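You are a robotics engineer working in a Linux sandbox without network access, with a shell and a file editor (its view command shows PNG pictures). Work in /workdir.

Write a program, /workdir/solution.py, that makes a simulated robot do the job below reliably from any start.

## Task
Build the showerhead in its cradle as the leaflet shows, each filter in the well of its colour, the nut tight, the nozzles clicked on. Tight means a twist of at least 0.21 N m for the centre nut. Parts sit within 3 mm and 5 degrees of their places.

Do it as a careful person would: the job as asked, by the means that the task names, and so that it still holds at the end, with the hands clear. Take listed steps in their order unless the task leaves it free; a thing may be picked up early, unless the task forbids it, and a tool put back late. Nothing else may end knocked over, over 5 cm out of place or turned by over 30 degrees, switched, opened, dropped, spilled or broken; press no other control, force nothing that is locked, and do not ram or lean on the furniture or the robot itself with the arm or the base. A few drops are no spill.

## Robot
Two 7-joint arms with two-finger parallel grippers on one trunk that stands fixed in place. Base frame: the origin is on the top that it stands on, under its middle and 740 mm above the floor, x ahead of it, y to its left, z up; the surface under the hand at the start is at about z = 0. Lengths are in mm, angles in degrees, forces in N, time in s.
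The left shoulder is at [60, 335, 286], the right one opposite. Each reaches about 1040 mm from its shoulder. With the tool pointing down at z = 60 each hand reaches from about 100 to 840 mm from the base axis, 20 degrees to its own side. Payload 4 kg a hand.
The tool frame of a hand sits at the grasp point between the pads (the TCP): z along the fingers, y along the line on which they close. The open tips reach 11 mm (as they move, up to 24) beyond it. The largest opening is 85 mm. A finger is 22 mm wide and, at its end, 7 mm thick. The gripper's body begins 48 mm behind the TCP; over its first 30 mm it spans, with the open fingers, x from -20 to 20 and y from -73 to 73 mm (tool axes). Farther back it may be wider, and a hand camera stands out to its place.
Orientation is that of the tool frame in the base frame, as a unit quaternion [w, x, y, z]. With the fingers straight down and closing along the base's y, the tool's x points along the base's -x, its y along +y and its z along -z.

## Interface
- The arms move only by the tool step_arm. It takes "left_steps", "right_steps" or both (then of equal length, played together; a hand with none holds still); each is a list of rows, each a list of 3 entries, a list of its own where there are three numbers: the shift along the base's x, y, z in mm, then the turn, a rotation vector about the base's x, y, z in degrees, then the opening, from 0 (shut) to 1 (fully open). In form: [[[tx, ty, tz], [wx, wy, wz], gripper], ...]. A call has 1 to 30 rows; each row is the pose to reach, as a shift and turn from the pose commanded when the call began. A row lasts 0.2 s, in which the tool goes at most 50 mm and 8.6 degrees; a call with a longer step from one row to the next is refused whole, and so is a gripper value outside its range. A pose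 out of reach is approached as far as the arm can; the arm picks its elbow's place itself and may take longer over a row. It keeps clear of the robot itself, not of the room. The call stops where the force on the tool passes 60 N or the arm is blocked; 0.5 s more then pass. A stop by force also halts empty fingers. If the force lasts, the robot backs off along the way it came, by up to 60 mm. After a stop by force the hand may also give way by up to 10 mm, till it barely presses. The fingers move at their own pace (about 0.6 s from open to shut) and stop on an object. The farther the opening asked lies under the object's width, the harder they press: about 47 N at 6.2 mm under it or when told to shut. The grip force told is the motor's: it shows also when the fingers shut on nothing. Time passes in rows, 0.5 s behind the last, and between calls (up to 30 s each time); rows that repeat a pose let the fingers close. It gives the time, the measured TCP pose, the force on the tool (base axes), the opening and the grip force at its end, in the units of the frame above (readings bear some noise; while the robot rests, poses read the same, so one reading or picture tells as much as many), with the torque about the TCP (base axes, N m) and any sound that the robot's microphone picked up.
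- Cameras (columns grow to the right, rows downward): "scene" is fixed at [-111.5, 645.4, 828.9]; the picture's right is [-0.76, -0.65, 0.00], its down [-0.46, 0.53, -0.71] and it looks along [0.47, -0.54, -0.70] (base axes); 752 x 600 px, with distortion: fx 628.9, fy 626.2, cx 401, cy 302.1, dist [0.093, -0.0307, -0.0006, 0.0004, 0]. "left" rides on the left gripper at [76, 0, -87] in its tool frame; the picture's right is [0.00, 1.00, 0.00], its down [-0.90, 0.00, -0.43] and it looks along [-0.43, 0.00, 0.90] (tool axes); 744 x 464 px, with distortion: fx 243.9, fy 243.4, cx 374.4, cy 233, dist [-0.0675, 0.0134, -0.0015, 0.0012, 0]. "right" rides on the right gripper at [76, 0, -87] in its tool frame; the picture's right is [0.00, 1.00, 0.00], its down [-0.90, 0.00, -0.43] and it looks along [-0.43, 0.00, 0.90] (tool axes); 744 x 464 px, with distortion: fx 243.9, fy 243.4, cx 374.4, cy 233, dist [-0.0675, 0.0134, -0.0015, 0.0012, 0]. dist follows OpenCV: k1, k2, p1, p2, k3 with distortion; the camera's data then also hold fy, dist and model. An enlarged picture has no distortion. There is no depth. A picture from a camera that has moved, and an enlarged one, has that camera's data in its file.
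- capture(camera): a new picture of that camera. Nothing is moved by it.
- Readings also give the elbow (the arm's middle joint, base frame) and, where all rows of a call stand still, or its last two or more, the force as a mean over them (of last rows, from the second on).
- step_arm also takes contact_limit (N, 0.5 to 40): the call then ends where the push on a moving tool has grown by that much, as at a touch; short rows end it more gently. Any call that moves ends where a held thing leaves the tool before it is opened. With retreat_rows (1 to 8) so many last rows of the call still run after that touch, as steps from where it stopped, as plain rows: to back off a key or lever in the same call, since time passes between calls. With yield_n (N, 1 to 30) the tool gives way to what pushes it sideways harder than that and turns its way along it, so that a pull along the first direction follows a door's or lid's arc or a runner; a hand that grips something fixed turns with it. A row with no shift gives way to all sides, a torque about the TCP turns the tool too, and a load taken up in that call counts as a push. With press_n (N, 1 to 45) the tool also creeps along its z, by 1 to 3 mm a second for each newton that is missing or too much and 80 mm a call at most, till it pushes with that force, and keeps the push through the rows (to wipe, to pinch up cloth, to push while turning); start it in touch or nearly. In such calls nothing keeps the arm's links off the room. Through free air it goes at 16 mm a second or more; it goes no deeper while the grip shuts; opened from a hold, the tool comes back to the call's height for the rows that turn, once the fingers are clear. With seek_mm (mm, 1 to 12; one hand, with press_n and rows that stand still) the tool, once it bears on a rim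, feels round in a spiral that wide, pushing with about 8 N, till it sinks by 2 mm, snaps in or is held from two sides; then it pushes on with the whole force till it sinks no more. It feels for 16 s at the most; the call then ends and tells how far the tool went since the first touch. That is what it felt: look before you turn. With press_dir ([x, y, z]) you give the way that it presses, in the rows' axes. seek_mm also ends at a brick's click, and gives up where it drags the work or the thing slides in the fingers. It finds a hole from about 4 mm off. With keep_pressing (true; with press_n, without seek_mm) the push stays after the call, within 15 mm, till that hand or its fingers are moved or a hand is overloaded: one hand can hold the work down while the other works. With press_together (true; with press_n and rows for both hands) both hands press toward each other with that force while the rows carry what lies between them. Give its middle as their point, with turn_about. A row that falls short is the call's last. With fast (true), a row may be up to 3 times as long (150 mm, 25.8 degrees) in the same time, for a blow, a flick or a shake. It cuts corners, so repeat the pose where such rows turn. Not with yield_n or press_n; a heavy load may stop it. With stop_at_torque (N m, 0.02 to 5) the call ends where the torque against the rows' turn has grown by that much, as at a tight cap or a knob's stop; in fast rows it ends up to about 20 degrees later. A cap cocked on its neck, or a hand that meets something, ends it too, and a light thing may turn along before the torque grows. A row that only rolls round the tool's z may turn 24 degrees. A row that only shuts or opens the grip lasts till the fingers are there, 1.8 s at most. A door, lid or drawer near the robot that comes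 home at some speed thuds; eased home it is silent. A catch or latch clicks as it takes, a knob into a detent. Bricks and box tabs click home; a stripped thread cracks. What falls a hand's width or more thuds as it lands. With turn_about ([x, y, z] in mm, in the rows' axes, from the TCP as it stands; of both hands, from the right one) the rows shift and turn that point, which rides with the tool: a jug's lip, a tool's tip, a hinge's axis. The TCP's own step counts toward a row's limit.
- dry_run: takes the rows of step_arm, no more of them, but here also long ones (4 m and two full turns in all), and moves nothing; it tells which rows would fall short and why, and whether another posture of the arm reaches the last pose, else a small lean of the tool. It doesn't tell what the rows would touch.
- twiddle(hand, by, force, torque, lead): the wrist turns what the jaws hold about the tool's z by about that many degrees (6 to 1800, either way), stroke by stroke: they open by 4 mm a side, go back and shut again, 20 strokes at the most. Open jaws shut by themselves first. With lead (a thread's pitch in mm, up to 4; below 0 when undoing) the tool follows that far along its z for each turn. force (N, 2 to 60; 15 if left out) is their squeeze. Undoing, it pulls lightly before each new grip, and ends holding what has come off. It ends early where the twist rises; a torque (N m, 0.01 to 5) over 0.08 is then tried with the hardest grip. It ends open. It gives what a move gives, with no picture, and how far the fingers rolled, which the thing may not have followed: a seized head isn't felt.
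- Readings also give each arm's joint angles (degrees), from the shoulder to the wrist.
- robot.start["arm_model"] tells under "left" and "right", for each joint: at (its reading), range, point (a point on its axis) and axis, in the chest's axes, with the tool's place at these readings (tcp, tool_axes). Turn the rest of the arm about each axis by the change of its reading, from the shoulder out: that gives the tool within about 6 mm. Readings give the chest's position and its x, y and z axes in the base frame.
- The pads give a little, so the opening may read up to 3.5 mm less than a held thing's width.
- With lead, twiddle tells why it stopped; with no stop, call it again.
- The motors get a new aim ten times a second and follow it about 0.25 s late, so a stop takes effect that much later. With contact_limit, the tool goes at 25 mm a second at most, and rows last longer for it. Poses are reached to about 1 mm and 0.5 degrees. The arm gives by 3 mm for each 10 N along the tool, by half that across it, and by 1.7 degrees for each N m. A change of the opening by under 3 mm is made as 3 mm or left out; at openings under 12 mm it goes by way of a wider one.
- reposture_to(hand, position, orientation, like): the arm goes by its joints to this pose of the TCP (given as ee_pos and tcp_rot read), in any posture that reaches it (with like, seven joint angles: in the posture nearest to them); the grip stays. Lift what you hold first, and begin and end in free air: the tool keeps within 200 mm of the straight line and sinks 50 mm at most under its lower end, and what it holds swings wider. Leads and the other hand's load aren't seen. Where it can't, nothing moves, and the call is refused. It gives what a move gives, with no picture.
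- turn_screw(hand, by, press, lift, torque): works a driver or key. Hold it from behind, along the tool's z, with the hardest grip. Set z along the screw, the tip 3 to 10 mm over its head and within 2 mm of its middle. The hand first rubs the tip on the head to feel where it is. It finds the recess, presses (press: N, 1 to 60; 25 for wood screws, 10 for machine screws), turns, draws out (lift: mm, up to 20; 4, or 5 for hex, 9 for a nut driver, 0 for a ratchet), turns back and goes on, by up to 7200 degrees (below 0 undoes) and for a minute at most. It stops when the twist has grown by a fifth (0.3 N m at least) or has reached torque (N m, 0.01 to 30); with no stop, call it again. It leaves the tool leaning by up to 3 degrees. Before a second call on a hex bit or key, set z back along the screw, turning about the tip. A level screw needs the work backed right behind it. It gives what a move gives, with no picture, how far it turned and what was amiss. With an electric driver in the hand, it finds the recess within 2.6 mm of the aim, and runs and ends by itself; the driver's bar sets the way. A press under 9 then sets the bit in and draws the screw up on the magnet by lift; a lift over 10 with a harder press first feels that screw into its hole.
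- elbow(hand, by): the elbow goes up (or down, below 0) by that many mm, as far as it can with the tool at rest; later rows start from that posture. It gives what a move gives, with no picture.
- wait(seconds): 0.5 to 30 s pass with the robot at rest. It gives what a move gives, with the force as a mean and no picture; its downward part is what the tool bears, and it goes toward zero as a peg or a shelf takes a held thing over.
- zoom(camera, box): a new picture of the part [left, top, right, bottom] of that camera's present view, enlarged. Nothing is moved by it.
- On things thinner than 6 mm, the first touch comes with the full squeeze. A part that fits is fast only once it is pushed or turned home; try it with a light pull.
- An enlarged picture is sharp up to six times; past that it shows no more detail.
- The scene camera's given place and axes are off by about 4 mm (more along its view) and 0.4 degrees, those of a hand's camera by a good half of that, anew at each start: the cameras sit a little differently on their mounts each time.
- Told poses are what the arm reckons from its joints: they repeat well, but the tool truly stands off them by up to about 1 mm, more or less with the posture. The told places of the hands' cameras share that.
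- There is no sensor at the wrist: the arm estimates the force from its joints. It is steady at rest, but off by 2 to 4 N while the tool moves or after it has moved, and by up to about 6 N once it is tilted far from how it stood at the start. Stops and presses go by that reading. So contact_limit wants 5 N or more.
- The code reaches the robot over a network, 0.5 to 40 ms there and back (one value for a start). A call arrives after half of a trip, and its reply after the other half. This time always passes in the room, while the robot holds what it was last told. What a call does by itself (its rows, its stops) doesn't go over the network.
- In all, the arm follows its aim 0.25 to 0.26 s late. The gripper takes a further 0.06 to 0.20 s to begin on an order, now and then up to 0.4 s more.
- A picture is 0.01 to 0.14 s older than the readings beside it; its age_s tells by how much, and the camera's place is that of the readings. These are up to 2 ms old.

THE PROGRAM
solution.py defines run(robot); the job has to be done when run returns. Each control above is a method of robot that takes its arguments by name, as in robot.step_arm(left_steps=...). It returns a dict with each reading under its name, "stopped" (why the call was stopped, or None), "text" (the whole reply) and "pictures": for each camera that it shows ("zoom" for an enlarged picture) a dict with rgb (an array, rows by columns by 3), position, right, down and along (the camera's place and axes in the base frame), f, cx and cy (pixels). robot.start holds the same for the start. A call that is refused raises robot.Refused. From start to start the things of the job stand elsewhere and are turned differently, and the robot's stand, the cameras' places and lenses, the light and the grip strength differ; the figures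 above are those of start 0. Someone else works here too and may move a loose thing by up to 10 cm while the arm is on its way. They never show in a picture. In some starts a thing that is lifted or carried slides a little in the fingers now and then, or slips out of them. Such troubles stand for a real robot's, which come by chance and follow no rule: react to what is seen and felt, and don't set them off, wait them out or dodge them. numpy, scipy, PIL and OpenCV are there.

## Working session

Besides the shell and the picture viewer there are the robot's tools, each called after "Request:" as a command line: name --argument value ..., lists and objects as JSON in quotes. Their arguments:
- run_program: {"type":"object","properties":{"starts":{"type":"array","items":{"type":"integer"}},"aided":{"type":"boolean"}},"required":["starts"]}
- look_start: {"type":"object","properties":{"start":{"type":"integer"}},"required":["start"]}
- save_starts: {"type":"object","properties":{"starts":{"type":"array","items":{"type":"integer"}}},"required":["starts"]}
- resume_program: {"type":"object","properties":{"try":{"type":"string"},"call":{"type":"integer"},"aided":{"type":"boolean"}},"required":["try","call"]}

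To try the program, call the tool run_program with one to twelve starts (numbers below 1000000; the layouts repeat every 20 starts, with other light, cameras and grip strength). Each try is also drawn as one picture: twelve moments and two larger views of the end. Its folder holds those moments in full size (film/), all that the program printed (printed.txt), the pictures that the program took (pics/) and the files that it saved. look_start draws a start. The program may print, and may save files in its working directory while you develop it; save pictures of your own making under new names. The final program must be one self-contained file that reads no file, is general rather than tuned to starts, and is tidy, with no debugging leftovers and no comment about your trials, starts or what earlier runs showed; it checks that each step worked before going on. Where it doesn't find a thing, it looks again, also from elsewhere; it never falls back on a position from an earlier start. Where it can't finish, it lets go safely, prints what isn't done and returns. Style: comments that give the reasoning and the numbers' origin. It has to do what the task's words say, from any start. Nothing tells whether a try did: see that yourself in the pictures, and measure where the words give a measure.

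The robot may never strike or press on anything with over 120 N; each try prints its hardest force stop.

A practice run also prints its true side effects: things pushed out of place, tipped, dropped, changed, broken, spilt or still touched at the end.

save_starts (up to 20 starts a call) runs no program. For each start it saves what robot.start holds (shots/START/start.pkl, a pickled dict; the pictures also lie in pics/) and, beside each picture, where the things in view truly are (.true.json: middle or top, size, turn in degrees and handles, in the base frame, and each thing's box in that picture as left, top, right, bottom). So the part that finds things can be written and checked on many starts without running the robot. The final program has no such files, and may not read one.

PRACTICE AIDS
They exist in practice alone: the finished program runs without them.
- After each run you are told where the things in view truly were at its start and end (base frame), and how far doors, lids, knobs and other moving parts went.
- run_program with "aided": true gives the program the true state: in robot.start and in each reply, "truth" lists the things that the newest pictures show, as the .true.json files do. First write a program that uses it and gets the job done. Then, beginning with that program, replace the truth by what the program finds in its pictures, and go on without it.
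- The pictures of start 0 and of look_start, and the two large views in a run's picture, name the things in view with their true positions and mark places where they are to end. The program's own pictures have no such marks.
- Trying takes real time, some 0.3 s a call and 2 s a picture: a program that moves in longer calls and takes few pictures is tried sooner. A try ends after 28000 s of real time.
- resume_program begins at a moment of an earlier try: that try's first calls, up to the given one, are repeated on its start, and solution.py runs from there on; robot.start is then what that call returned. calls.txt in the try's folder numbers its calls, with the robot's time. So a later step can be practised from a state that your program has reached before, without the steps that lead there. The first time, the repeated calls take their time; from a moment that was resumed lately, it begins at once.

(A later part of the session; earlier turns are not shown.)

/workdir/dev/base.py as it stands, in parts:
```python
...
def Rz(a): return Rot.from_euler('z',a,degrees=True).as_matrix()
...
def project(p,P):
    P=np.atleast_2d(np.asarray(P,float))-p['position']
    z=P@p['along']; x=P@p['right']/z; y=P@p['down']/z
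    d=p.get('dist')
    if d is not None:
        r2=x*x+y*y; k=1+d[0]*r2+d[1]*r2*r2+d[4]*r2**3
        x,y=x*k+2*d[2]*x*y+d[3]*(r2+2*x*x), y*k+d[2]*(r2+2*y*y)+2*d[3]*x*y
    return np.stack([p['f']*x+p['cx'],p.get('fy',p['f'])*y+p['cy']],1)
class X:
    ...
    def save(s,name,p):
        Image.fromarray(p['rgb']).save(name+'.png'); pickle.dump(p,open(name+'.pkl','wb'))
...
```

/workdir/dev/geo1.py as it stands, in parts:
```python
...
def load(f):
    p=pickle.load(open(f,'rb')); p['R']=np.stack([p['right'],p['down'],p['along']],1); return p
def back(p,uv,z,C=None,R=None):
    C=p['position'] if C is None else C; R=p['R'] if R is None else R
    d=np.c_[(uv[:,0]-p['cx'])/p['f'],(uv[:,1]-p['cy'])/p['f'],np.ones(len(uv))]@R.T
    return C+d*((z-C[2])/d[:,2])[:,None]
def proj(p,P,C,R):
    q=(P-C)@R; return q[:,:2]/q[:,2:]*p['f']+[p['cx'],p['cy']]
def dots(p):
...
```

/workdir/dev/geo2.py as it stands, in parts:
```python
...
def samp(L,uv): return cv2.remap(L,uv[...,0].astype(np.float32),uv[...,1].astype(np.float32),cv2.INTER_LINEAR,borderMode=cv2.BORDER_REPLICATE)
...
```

Request:
run_program --starts '[0,10,3]' --aided true

```text
start 0: the program ran to its end; ended at 25 s after 27 calls; force stops 0; side effects: none; picture: runs/006_start0/film.png
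truly, at the start (base frame, mm): post seal middle [246.0, 312.0, 12.0], turned -158.0 degrees; cotton filter middle [390.0, -132.0, 12.0], turned -128.0 degrees; carbon filter middle [338.0, 111.0, 12.0], turned -18.0 degrees; citrus filter middle [520.0, 209.0, 12.0], turned -79.0 degrees; mineral filter middle [181.0, -24.0, 12.0], turned 118.0 degrees; diffuser disc middle [381.0, 330.0, 8.0], turned -148.0 degrees; spray plate middle [531.0, -248.0, 18.0], turned -110.0 degrees; nozzle middle [86.0, 73.0, 8.0], turned -61.0 degrees; nozzle middle [198.0, -293.0, 8.0], turned 38.0 degrees; nozzle middle [255.0, -156.0, 8.0], turned 69.0 degrees; nozzle middle [369.0, -237.0, 8.0], turned -164.0 degrees; nozzle middle [256.0, -109.0, 8.0], turned 107.0 degrees; nozzle middle [349.0, -191.0, 8.0], turned 140.0 degrees; centre nut middle [419.0, 153.0, 8.0], turned 113.0 degrees; showerhead body middle [394.0, 0.0, 48.0], turned -90.0 degrees; shower leaflet middle [666.0, 306.0, 133.0], turned -95.0 degrees
truly, at the end (base frame, mm): post seal middle [246.0, 312.0, 12.0], turned -158.0 degrees; cotton filter middle [390.0, -132.0, 12.0], turned -128.0 degrees; carbon filter middle [338.0, 111.0, 12.0], turned -18.0 degrees; citrus filter middle [520.0, 209.0, 12.0], turned -79.0 degrees; mineral filter middle [181.0, -24.0, 12.0], turned 118.0 degrees; diffuser disc middle [381.0, 330.0, 8.0], turned -148.0 degrees; spray plate middle [531.0, -248.0, 18.0], turned -110.0 degrees; nozzle middle [86.0, 73.0, 8.0], turned -61.0 degrees; nozzle middle [198.0, -293.0, 8.0], turned 38.0 degrees; nozzle middle [255.0, -156.0, 8.0], turned 69.0 degrees; nozzle middle [369.0, -237.0, 8.0], turned -164.0 degrees; nozzle middle [256.0, -109.0, 8.0], turned 107.0 degrees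; nozzle middle [349.0, -191.0, 8.0], turned 140.0 degrees; centre nut middle [419.0, 153.0, 8.0], turned 113.0 degrees; showerhead body middle [394.0, 0.0, 48.0], turned -90.0 degrees; shower leaflet middle [666.0, 306.0, 133.0], turned -95.0 degrees
go right [ 531. -248.  200.] -> [531.2, -247.9, 199.6] [0.9, -0.4, 0.7] 85.1 None t 1.3 []
go right [ 531. -248.   90.] -> [530.5, -247.5, 90.3] [1.2, 0.7, 0.7] 85.1 None t 3.5 []
go right [ 531. -248.   90.] -> [531.0, -247.8, 90.4] [0.2, 0.6, -1.0] 85.1 None t 6.7 []
go right [ 531. -248.   90.] -> [530.9, -247.2, 90.4] [-0.1, 0.7, 1.0] 85.1 None t 10.0 []
go right [ 531. -248.   90.] -> [531.2, -248.2, 90.6] [0.7, -0.4, 0.3] 85.1 None t 12.6 []
go right [ 531. -248.   90.] -> [531.0, -248.0, 90.4] [0.5, -0.5, 1.5] 85.1 None t 15.7 []
go right [ 531. -248.   90.] -> [531.1, -248.4, 90.4] [1.1, 0.0, 0.9] 85.1 None t 18.9 []
go right [ 531. -248.   90.] -> [531.0, -248.0, 90.4] [1.0, 0.3, 0.9] 85.1 None t 22.0 []
go right [ 531. -248.  200.] -> [530.8, -247.9, 200.7] [1.7, -0.7, -1.0] 26.0 None t 23.9 []
go right [ 531. -248.  200.] -> [530.9, -247.9, 200.5] [1.7, -0.7, -1.0] 85.1 None t 25.2 []

start 10: the program ran to its end; ended at 26 s after 27 calls; force stops 0; side effects: none; picture: runs/006_start10/film.png
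truly, at the start (base frame, mm): post seal middle [430.0, -62.0, 12.0], turned 32.0 degrees; cotton filter middle [275.0, 292.0, 12.0], turned -64.0 degrees; carbon filter middle [147.0, 305.0, 12.0], turned -134.0 degrees; citrus filter middle [166.0, 51.0, 12.0], turned -150.0 degrees; mineral filter middle [357.0, 248.0, 12.0], turned 111.0 degrees; diffuser disc middle [303.0, 454.0, 8.0], turned -93.0 degrees; spray plate middle [373.0, -252.0, 18.0], turned -35.0 degrees; nozzle middle [219.0, 247.0, 8.0], turned -73.0 degrees; nozzle middle [124.0, -275.0, 8.0], turned 13.0 degrees; nozzle middle [474.0, -2.0, 8.0], turned -122.0 degrees; nozzle middle [284.0, -65.0, 8.0], turned -37.0 degrees; nozzle middle [190.0, -196.0, 8.0], turned 60.0 degrees; nozzle middle [290.0, 14.0, 8.0], turned 6.0 degrees; centre nut middle [224.0, 126.0, 8.0], turned 141.0 degrees; showerhead body middle [394.0, 100.0, 48.0], turned -90.0 degrees
truly, at the end (base frame, mm): post seal middle [430.0, -62.0, 12.0], turned 32.0 degrees; cotton filter middle [275.0, 292.0, 12.0], turned -64.0 degrees; carbon filter middle [147.0, 305.0, 12.0], turned -134.0 degrees; citrus filter middle [166.0, 51.0, 12.0], turned -150.0 degrees; mineral filter middle [357.0, 248.0, 12.0], turned 111.0 degrees; diffuser disc middle [303.0, 454.0, 8.0], turned -93.0 degrees; spray plate middle [373.0, -252.0, 18.0], turned -35.0 degrees; nozzle middle [219.0, 247.0, 8.0], turned -73.0 degrees; nozzle middle [124.0, -275.0, 8.0], turned 13.0 degrees; nozzle middle [474.0, -2.0, 8.0], turned -122.0 degrees; nozzle middle [284.0, -65.0, 8.0], turned -37.0 degrees; nozzle middle [190.0, -196.0, 8.0], turned 60.0 degrees; nozzle middle [290.0, 14.0, 8.0], turned 6.0 degrees; centre nut middle [224.0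, 126.0, 8.0], turned 141.0 degrees; showerhead body middle [394.0, 100.0, 48.0], turned -90.0 degrees
go right [ 373. -252.  200.] -> [372.4, -251.8, 200.3] [0.6, 1.2, -2.3] 85.1 None t 1.6 []
go right [ 373. -252.   90.] -> [373.3, -251.8, 90.1] [1.2, 0.0, -1.5] 85.1 None t 3.8 []
go right [ 373. -252.   90.] -> [373.5, -251.9, 90.4] [-0.3, 0.0, -2.1] 85.1 None t 7.1 []
go right [ 373. -252.   90.] -> [373.4, -252.0, 89.6] [1.4, 1.8, -0.4] 85.1 None t 10.6 []
go right [ 373. -252.   90.] -> [373.1, -252.6, 90.2] [-0.1, 0.9, -0.2] 85.1 None t 13.3 []
go right [ 373. -252.   90.] -> [373.5, -251.8, 90.2] [0.9, 1.0, 0.1] 85.1 None t 16.5 []
go right [ 373. -252.   90.] -> [373.4, -252.6, 90.4] [0.0, 0.7, -0.8] 85.1 None t 19.8 []
go right [ 373. -252.   90.] -> [373.8, -252.1, 89.9] [-2.1, 1.3, -2.0] 85.1 None t 23.1 []
go right [ 373. -252.  200.] -> [373.0, -251.7, 201.0] [-1.5, 2.3, -1.4] 25.6 None t 24.9 []
go right [ 373. -252.  200.] -> [373.0, -252.3, 199.8] [-0.1, 0.8, -0.4] 85.1 None t 26.3 []

start 3: the program ran to its end; ended at 26 s after 27 calls; force stops 0; side effects: none; picture: runs/006_start3/film.png
truly, at the start (base frame, mm): post seal middle [191.0, 133.0, 12.0], turned -47.0 degrees; cotton filter middle [164.0, 332.0, 12.0], turned 106.0 degrees; carbon filter middle [162.0, 80.0, 12.0], turned 169.0 degrees; citrus filter middle [357.0, 263.0, 12.0], turned -87.0 degrees; mineral filter middle [502.0, 169.0, 12.0], turned 145.0 degrees; diffuser disc middle [414.0, 389.0, 8.0], turned 53.0 degrees; spray plate middle [353.0, -258.0, 18.0], turned -40.0 degrees; nozzle middle [281.0, 109.0, 8.0], turned -154.0 degrees; nozzle middle [197.0, -197.0, 8.0], turned -179.0 degrees; nozzle middle [193.0, -51.0, 8.0], turned -134.0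 degrees; nozzle middle [385.0, -112.0, 8.0], turned 20.0 degrees; nozzle middle [405.0, 177.0, 8.0], turned 175.0 degrees; nozzle middle [335.0, 112.0, 8.0], turned 124.0 degrees; centre nut middle [126.0, 217.0, 8.0], turned -131.0 degrees; showerhead body middle [394.0, 0.0, 48.0], turned -90.0 degrees; shower leaflet middle [685.0, 290.0, 133.0], turned -85.0 degrees
truly, at the end (base frame, mm): post seal middle [191.0, 133.0, 12.0], turned -47.0 degrees; cotton filter middle [164.0, 332.0, 12.0], turned 106.0 degrees; carbon filter middle [162.0, 80.0, 12.0], turned 169.0 degrees; citrus filter middle [357.0, 263.0, 12.0], turned -87.0 degrees; mineral filter middle [502.0, 169.0, 12.0], turned 145.0 degrees; diffuser disc middle [414.0, 389.0, 8.0], turned 53.0 degrees; spray plate middle [353.0, -258.0, 18.0], turned -40.0 degrees; nozzle middle [281.0, 109.0, 8.0], turned -154.0 degrees; nozzle middle [197.0, -197.0, 8.0], turned -179.0 degrees; nozzle middle [193.0, -51.0, 8.0], turned -134.0 degrees; nozzle middle [385.0, -112.0, 8.0], turned 20.0 degrees; nozzle middle [405.0, 177.0, 8.0], turned 175.0 degrees; nozzle middle [335.0, 112.0, 8.0], turned 124.0 degrees; centre nut middle [126.0, 217.0, 8.0], turned -131.0 degrees; showerhead body middle [394.0, 0.0, 48.0], turned -90.0 degrees; shower leaflet middle [685.0, 290.0, 133.0], turned -85.0 degrees
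go right [ 353. -258.  200.] -> [352.9, -258.4, 199.8] [-0.8, 0.5, 1.0] 85.2 None t 1.7 []
go right [ 353. -258.   90.] -> [353.2, -257.9, 90.0] [0.2, 1.8, 0.9] 85.2 None t 3.9 []
go right [ 353. -258.   90.] -> [353.0, -258.5, 90.0] [1.1, 0.7, 0.8] 85.2 None t 7.1 []
go right [ 353. -258.   90.] -> [352.8, -258.0, 90.2] [-0.9, 0.1, 0.4] 85.2 None t 10.5 []
go right [ 353. -258.   90.] -> [353.4, -258.7, 89.7] [-1.2, 0.9, 2.3] 85.2 None t 13.3 []
go right [ 353. -258.   90.] -> [353.6, -257.8, 89.8] [-1.5, 1.5, 0.5] 85.2 None t 16.5 []
go right [ 353. -258.   90.] -> [352.8, -257.8, 90.5] [1.2, 0.6, 0.6] 85.2 None t 19.7 []
go right [ 353. -258.   90.] -> [353.3, -258.6, 90.0] [-1.5, -0.5, 0.5] 85.2 None t 23.0 []
go right [ 353. -258.  200.] -> [353.1, -258.3, 199.7] [0.2, 0.9, 0.9] 25.6 None t 24.7 []
go right [ 353. -258.  200.] -> [353.2, -258.4, 199.6] [-0.3, 1.2, 0.9] 84.8 None t 26.0 []
```

```bash
ls /workdir/runs
```

```text
002_start0
003_start0
004_start10
005_start10
006_start0
006_start10
006_start3
```

```bash
cd /workdir; cat > dev/geo3.py <<'EOF'
import sys; sys.path.insert(0,'dev')
from geo2 import *
import glob
# nominal mount from the 20 starts
A=[];T=[]
for s in range(20):
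    st=pickle.load(open(f'shots/{s}/start.pkl','rb'))
    for h in('left','right'):
        q=st[h+'_tcp_rot']; Rt=Rot.from_quat([*q[1:],q[0]]).as_matrix(); p=st['pictures'][h]
        T.append(Rt.T@(p['position']-st[h+'_ee_pos'])); A.append(np.r_[Rt.T@p['right'],Rt.T@p['along']])
T=np.array(T);A=np.array(A)
np.set_printoptions(precision=4)
for i in(0,1): print(T[i::2].mean(0),T[i::2].std(0),A[i::2].mean(0),A[i::2].std(0))
np.set_printoptions(precision=2)
cal={}
for s,yaw in[(0,-110),(10,-35),(3,-40)]:
    d_=f'runs/006_start{s}/'; c=pickle.load(open(d_+'c.pkl','rb'))[:2]
    V=[load(d_+f'plate{k}.pkl') for k in range(7)]; obs=[]
    for k,p in enumerate(V):
        d=dots(p); Q=back(p,d[:,:2],23)[:,:2]-c
        r=np.hypot(*Q.T); m=(r>40)&(r<60)&(d[:,2]<80)
        Q-=least_squares(lambda x:np.hypot(*(Q[m]-x[:2]).T)-x[2],[0,0,50],loss='soft_l1').x[:2]
        r=np.hypot(*Q.T); a=np.degrees(np.arctan2(Q[:,1],Q[:,0]))-yaw
        for i in range(len(d)):
            if 47<r[i]<54 and 8<d[i,2]<80: obs.append((k,0,np.round(a[i]/10)*10,*d[i,:2]))
            elif 18<r[i]<23 and 8<d[i,2]<80: obs.append((k,1,np.round(a[i]/30)*30,*d[i,:2]))
            elif 28<r[i]<45 and d[i,2]>80: obs.append((k,2,np.round(a[i]/60)*60,*d[i,:2]))
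    obs=np.array(obs)
    def res(x,per=False):
        rr=np.r_[50,20,36]; zz=np.r_[x[0],x[0],x[0]+x[1]]; out=[]
        for k,p in enumerate(V):
            o=obs[obs[:,0]==k]; t=o[:,1].astype(int); a=np.radians(o[:,2]+x[4])
            X=np.c_[x[2]+rr[t]*np.cos(a),x[3]+rr[t]*np.sin(a),zz[t]]; e=x[5:11]; w=x[11+6*k:17+6*k]
            out.append((proj(p,X,p['position']+w[:3]+p['R']@e[:3],Rot.from_rotvec(w[3:],degrees=True).as_matrix()@p['R']@Rot.from_rotvec(e[3:],degrees=True).as_matrix())-o[:,3:]).ravel()/0.1)
            out.append(w/[.2,.2,.2,.04,.04,.04]*0.3)
        return np.concatenate(out)
    r=least_squares(res,np.r_[23,7,c,yaw,np.zeros(48)],loss='soft_l1')
    print(s,r.x[:5],'cam',r.x[5:11],np.median(abs(r.fun))*0.1,'per view',r.x[11:].reshape(7,6).std(0)); cal[s]=r.x[5:11]
pickle.dump(cal,open('/tmp/cal.pkl','wb'))
EOF
python3 dev/geo3.py; python3 -c "
from PIL import Image
a=Image.open('/workdir/runs/006_start10/fing_right.png').point(lambda v:int(255*(v/255)**0.55)); a.resize((1860,1155),Image.BICUBIC).save('/tmp/a.png')"
```

```text
[ 75.8478  -0.3103 -87.0657] [0.1181 0.1498 0.1382] [ 0.0004  1.      0.0001 -0.4301  0.0001  0.9027] [0.001  0.     0.001  0.001  0.001  0.0005]
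[ 75.85     1.4242 -87.2424] [0.1872 0.1547 0.1591] [ 0.0004  1.      0.     -0.4303  0.0001  0.9027] [0.0009 0.     0.001  0.0009 0.0011 0.0005]
0 [  24.62    6.98  531.73 -247.69 -110.09] cam [-1.19  0.91 -1.58 -0.04  0.09  0.15] 0.04174204077484944 per view [0.11 0.16 0.13 0.03 0.03 0.01]
10 [  24.7     6.97  372.86 -251.02  -34.84] cam [-4.66  0.12 -3.11  0.27  0.06  0.22] 0.04486886912181376 per view [0.15 0.1  0.16 0.02 0.03 0.01]
3 [  23.5     6.98  353.67 -257.5   -40.31] cam [-1.28 -2.78  1.09 -0.01  0.14 -0.23] 0.038003556612608236 per view [0.31 0.16 0.19 0.04 0.06 0.02]
```

View /tmp/a.png

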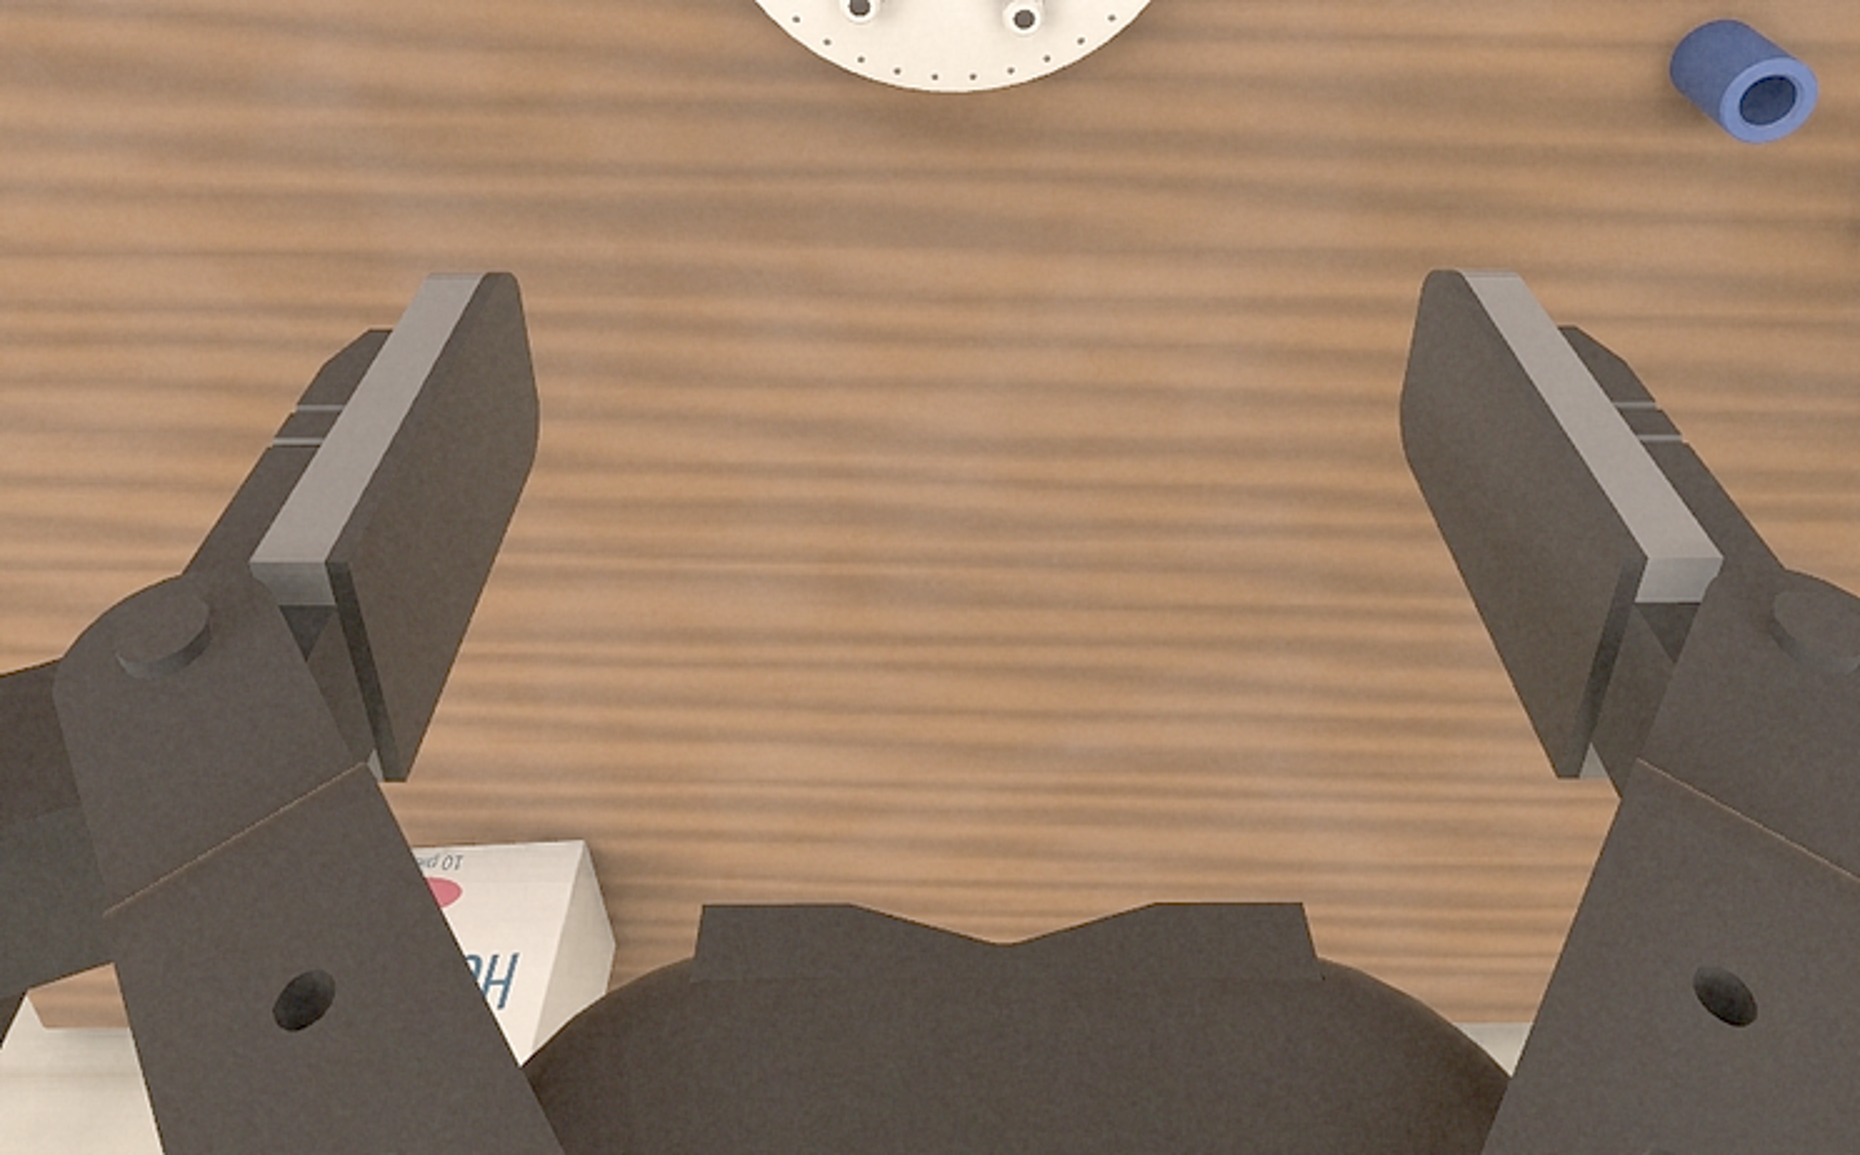

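```bash
cd /workdir; cat > dev/geo4.py <<'EOF'
import sys; sys.path.insert(0,'dev')
from geo2 import *
cal=pickle.load(open('/tmp/cal.pkl','rb'))
a=np.arcsin(0.4302); M=np.array([[0,1,0],[-np.cos(a),0,-np.sin(a)],[-np.sin(a),0,np.cos(a)]]).T
T={'right':np.array([75.85,1.42,-87.24]),'left':np.array([75.85,-0.31,-87.07])}
def segs(g):
    yi,yg,yo,zt,zr,px,pz,xn,xf=g
    S=[((xf,yi,zr+3),(xf,yi,zt-6)),((xf+5,yi,zt),(xn-5,yi,zt)),((xn,yg,zr+3),(xn,yg,zt-6)),((xn,yo,zr+3),(xn,yo,zt-6)),((xn,yg+.7,zr),(xn,yo-.7,zr)),((px,8,pz),(px,13,pz)),((xn-1,yg,zt-1.4),(xn-1,yo-1,zt-1.4))]
    X=[];D=[]
    for A,B in S:
        for s in(1,-1):
            X.append(np.linspace(A,B,12)*[1,s,1]); D.append(np.tile((np.array(B)-A)*[1,s,1],(12,1)))
    return np.concatenate(X),np.concatenate(D)
def cam(h,e): return T[h]+M@e[:3], M@Rot.from_rotvec(e[3:],degrees=True).as_matrix()
def mt(p,h,e,g,L):
    X,D=segs(g); uv=proj(p,X,*cam(h,e)); t=proj(p,X+.001*D,*cam(h,e))-uv; t/=np.linalg.norm(t,axis=1)[:,None]; n=t[:,::-1]*[1,-1]
    s=np.arange(-L-1,L+1.01,0.125); v=samp(p['G'],uv[:,None]+s[None,:,None]*n[:,None])
    gg=np.linalg.norm(v[:,16:]-v[:,:-16],axis=2); s=s[8:-8]
    pk=np.zeros_like(gg,bool); pk[:,1:-1]=(gg[:,1:-1]>=gg[:,2:])&(gg[:,1:-1]>=gg[:,:-2])
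    w=gg*pk*np.exp(-(s/L)**2*1.5); k=w.argmax(1); return uv+s[k,None]*n,n
V=[]
for s in(0,10,3):
    for f in('fing_right','fing2_right'):
        p=load(f'runs/006_start{s}/{f}.pkl'); p['G']=cv2.GaussianBlur(p['rgb'].astype(np.float32),(0,0),1); V.append((s,p))
g=np.array([42.55,43.9,49,11,-26.5,17.5,-48,11,-11]); g0=g.copy(); E=np.array([cal[s] for s,p in V]); E0=E.copy()
for L in[14,8,5,3,2,2]:
    Ms=[mt(p,'right',e,g,L) for (s,p),e in zip(V,E)]
    def res(x):
        return np.concatenate([((proj(p,segs(x[:9])[0],*cam('right',e))-m[0])*m[1]).sum(1) for (s,p),e,m in zip(V,x[9:].reshape(-1,6),Ms)]+[((x[9:].reshape(-1,6)-E0)/[.4,.4,.4,.08,.08,.08]).ravel()*0.3,(x[:9]-g0)*[.1,.1,.1,.1,.1,.02,.02,3,3]])
    r=least_squares(res,np.r_[g,E.ravel()],loss='soft_l1',f_scale=.5); g=r.x[:9]; E=r.x[9:].reshape(-1,6)
print(g); print(E-E0); print([p['tool'][1] for s,p in V]); print(r.fun[:168*6].reshape(6,14,12).mean(2))
s,p=V[2]; im=cv2.resize(p['rgb'],None,fx=2,fy=2)
for u in proj(p,segs(g)[0],*cam('right',E[2])): cv2.circle(im,tuple(((u+.25)*2).astype(int)),1,(255,0,0),-1)
cv2.imwrite('/tmp/a.png',im[150:800,:,::-1])
EOF
python3 dev/geo4.py
```

```text
[ 42.53  44.41  49.49  11.15 -25.81  27.74 -54.95  10.64 -10.82]
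[[ 0.23 -0.5   0.34 -0.08 -0.04 -0.12]
 [-0.02 -0.24  0.25  0.06  0.05 -0.18]
 [-0.13 -0.06  0.2   0.01  0.02 -0.15]
 [-0.25  0.19  0.1   0.16  0.08 -0.15]
 [ 0.18  0.1  -0.67 -0.03 -0.05  0.15]
 [ 0.16 -0.02 -1.13 -0.07 -0.04  0.14]]
[85.1, 85.1, 85.1, 85.1, 85.2, 84.8]
[[ 0.03 -0.05 -0.04 -0.12 -0.05  0.11  0.05 -0.   -0.27  0.37  0.33  0.31 -0.08 -0.5 ]
 [ 0.08 -0.03 -0.08 -0.2  -0.04  0.15  0.03  0.    0.25 -0.1   0.57  0.57 -0.2   0.  ]
 [ 0.01 -0.06 -0.24 -0.14  0.1   0.03  0.11  0.12 -0.25  0.09  1.08  0.86  0.4  -0.01]
 [-0.03 -0.05 -0.13 -0.07  0.11  0.    0.05  0.08  0.21 -0.06  0.15  0.51  0.02  0.07]
 [ 0.08  0.03 -0.1  -0.12  0.04 -0.04 -0.04  0.12 -0.11 -0.24  0.79  1.12 -0.01  0.1 ]
 [-0.11  0.17 -0.15  0.01  0.04 -0.07  0.1  -0.   -0.18 -0.19  0.96  1.06  0.14 -0.  ]]
```

```bash
cd /workdir; cat > dev/geo5.py <<'EOF'
import sys; sys.path.insert(0,'dev')
from base import *
import json
def draw(im,p,P,col=(255,0,255),k=1):
    uv=project(p,P)*k; cv2.polylines(im,[uv.astype(np.int32)],False,col,1,cv2.LINE_AA)
def ring(c,r,z): a=np.linspace(0,6.283,30); return np.c_[c[0]+r*np.cos(a),c[1]+r*np.sin(a),z+0*a]
out=[]
for s in(7,12,18,5):
    p=pickle.load(open(f'shots/{s}/start.pkl','rb'))['pictures']['scene']; im=p['rgb'].copy()
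    T={t['name']:t for c in['scene','left','right'] for t in json.load(open(f'shots/{s}/pics/000_{c}.true.json'))['things']}
    L=T['shower leaflet']; c=np.r_[L['centre'][:2],0]; R=Rz(L['yaw'])
    draw(im,p,c+np.array([[-210,-96,0],[210,-96,0],[210,35,265],[-210,35,265],[-210,-96,0],[-210,96,0],[210,96,0],[210,-96,0]])@R.T)
    for z in(0,40): draw(im,p,ring((0,0),43,z),(0,255,0))
    draw(im,p,np.array([[45,25,105],[45,-25,105],[-120,-25,105],[-120,25,105],[45,25,105]]),(0,255,0))
    draw(im,p,np.array([[0,0,105],[0,0,500]]),(0,255,0))
    for sy in(1,-1):
        for z,r in((0,47),(150,47),(286,65)): draw(im,p,ring((60,330*sy),r,z),(0,255,255))
    B=T['showerhead body']; R=Rz(B['yaw']+90); c=np.r_[B['centre'][:2],0]
    draw(im,p,c+np.array([[-450,-300,0],[-450,800,0],[450,800,0],[450,-300,0]])@R.T,(255,255,0))
    out.append(im)
Image.fromarray(np.vstack([np.hstack(out[:2]),np.hstack(out[2:])])).save('/tmp/a.png')
EOF
python3 dev/geo5.py
```

```text
(no output)
```

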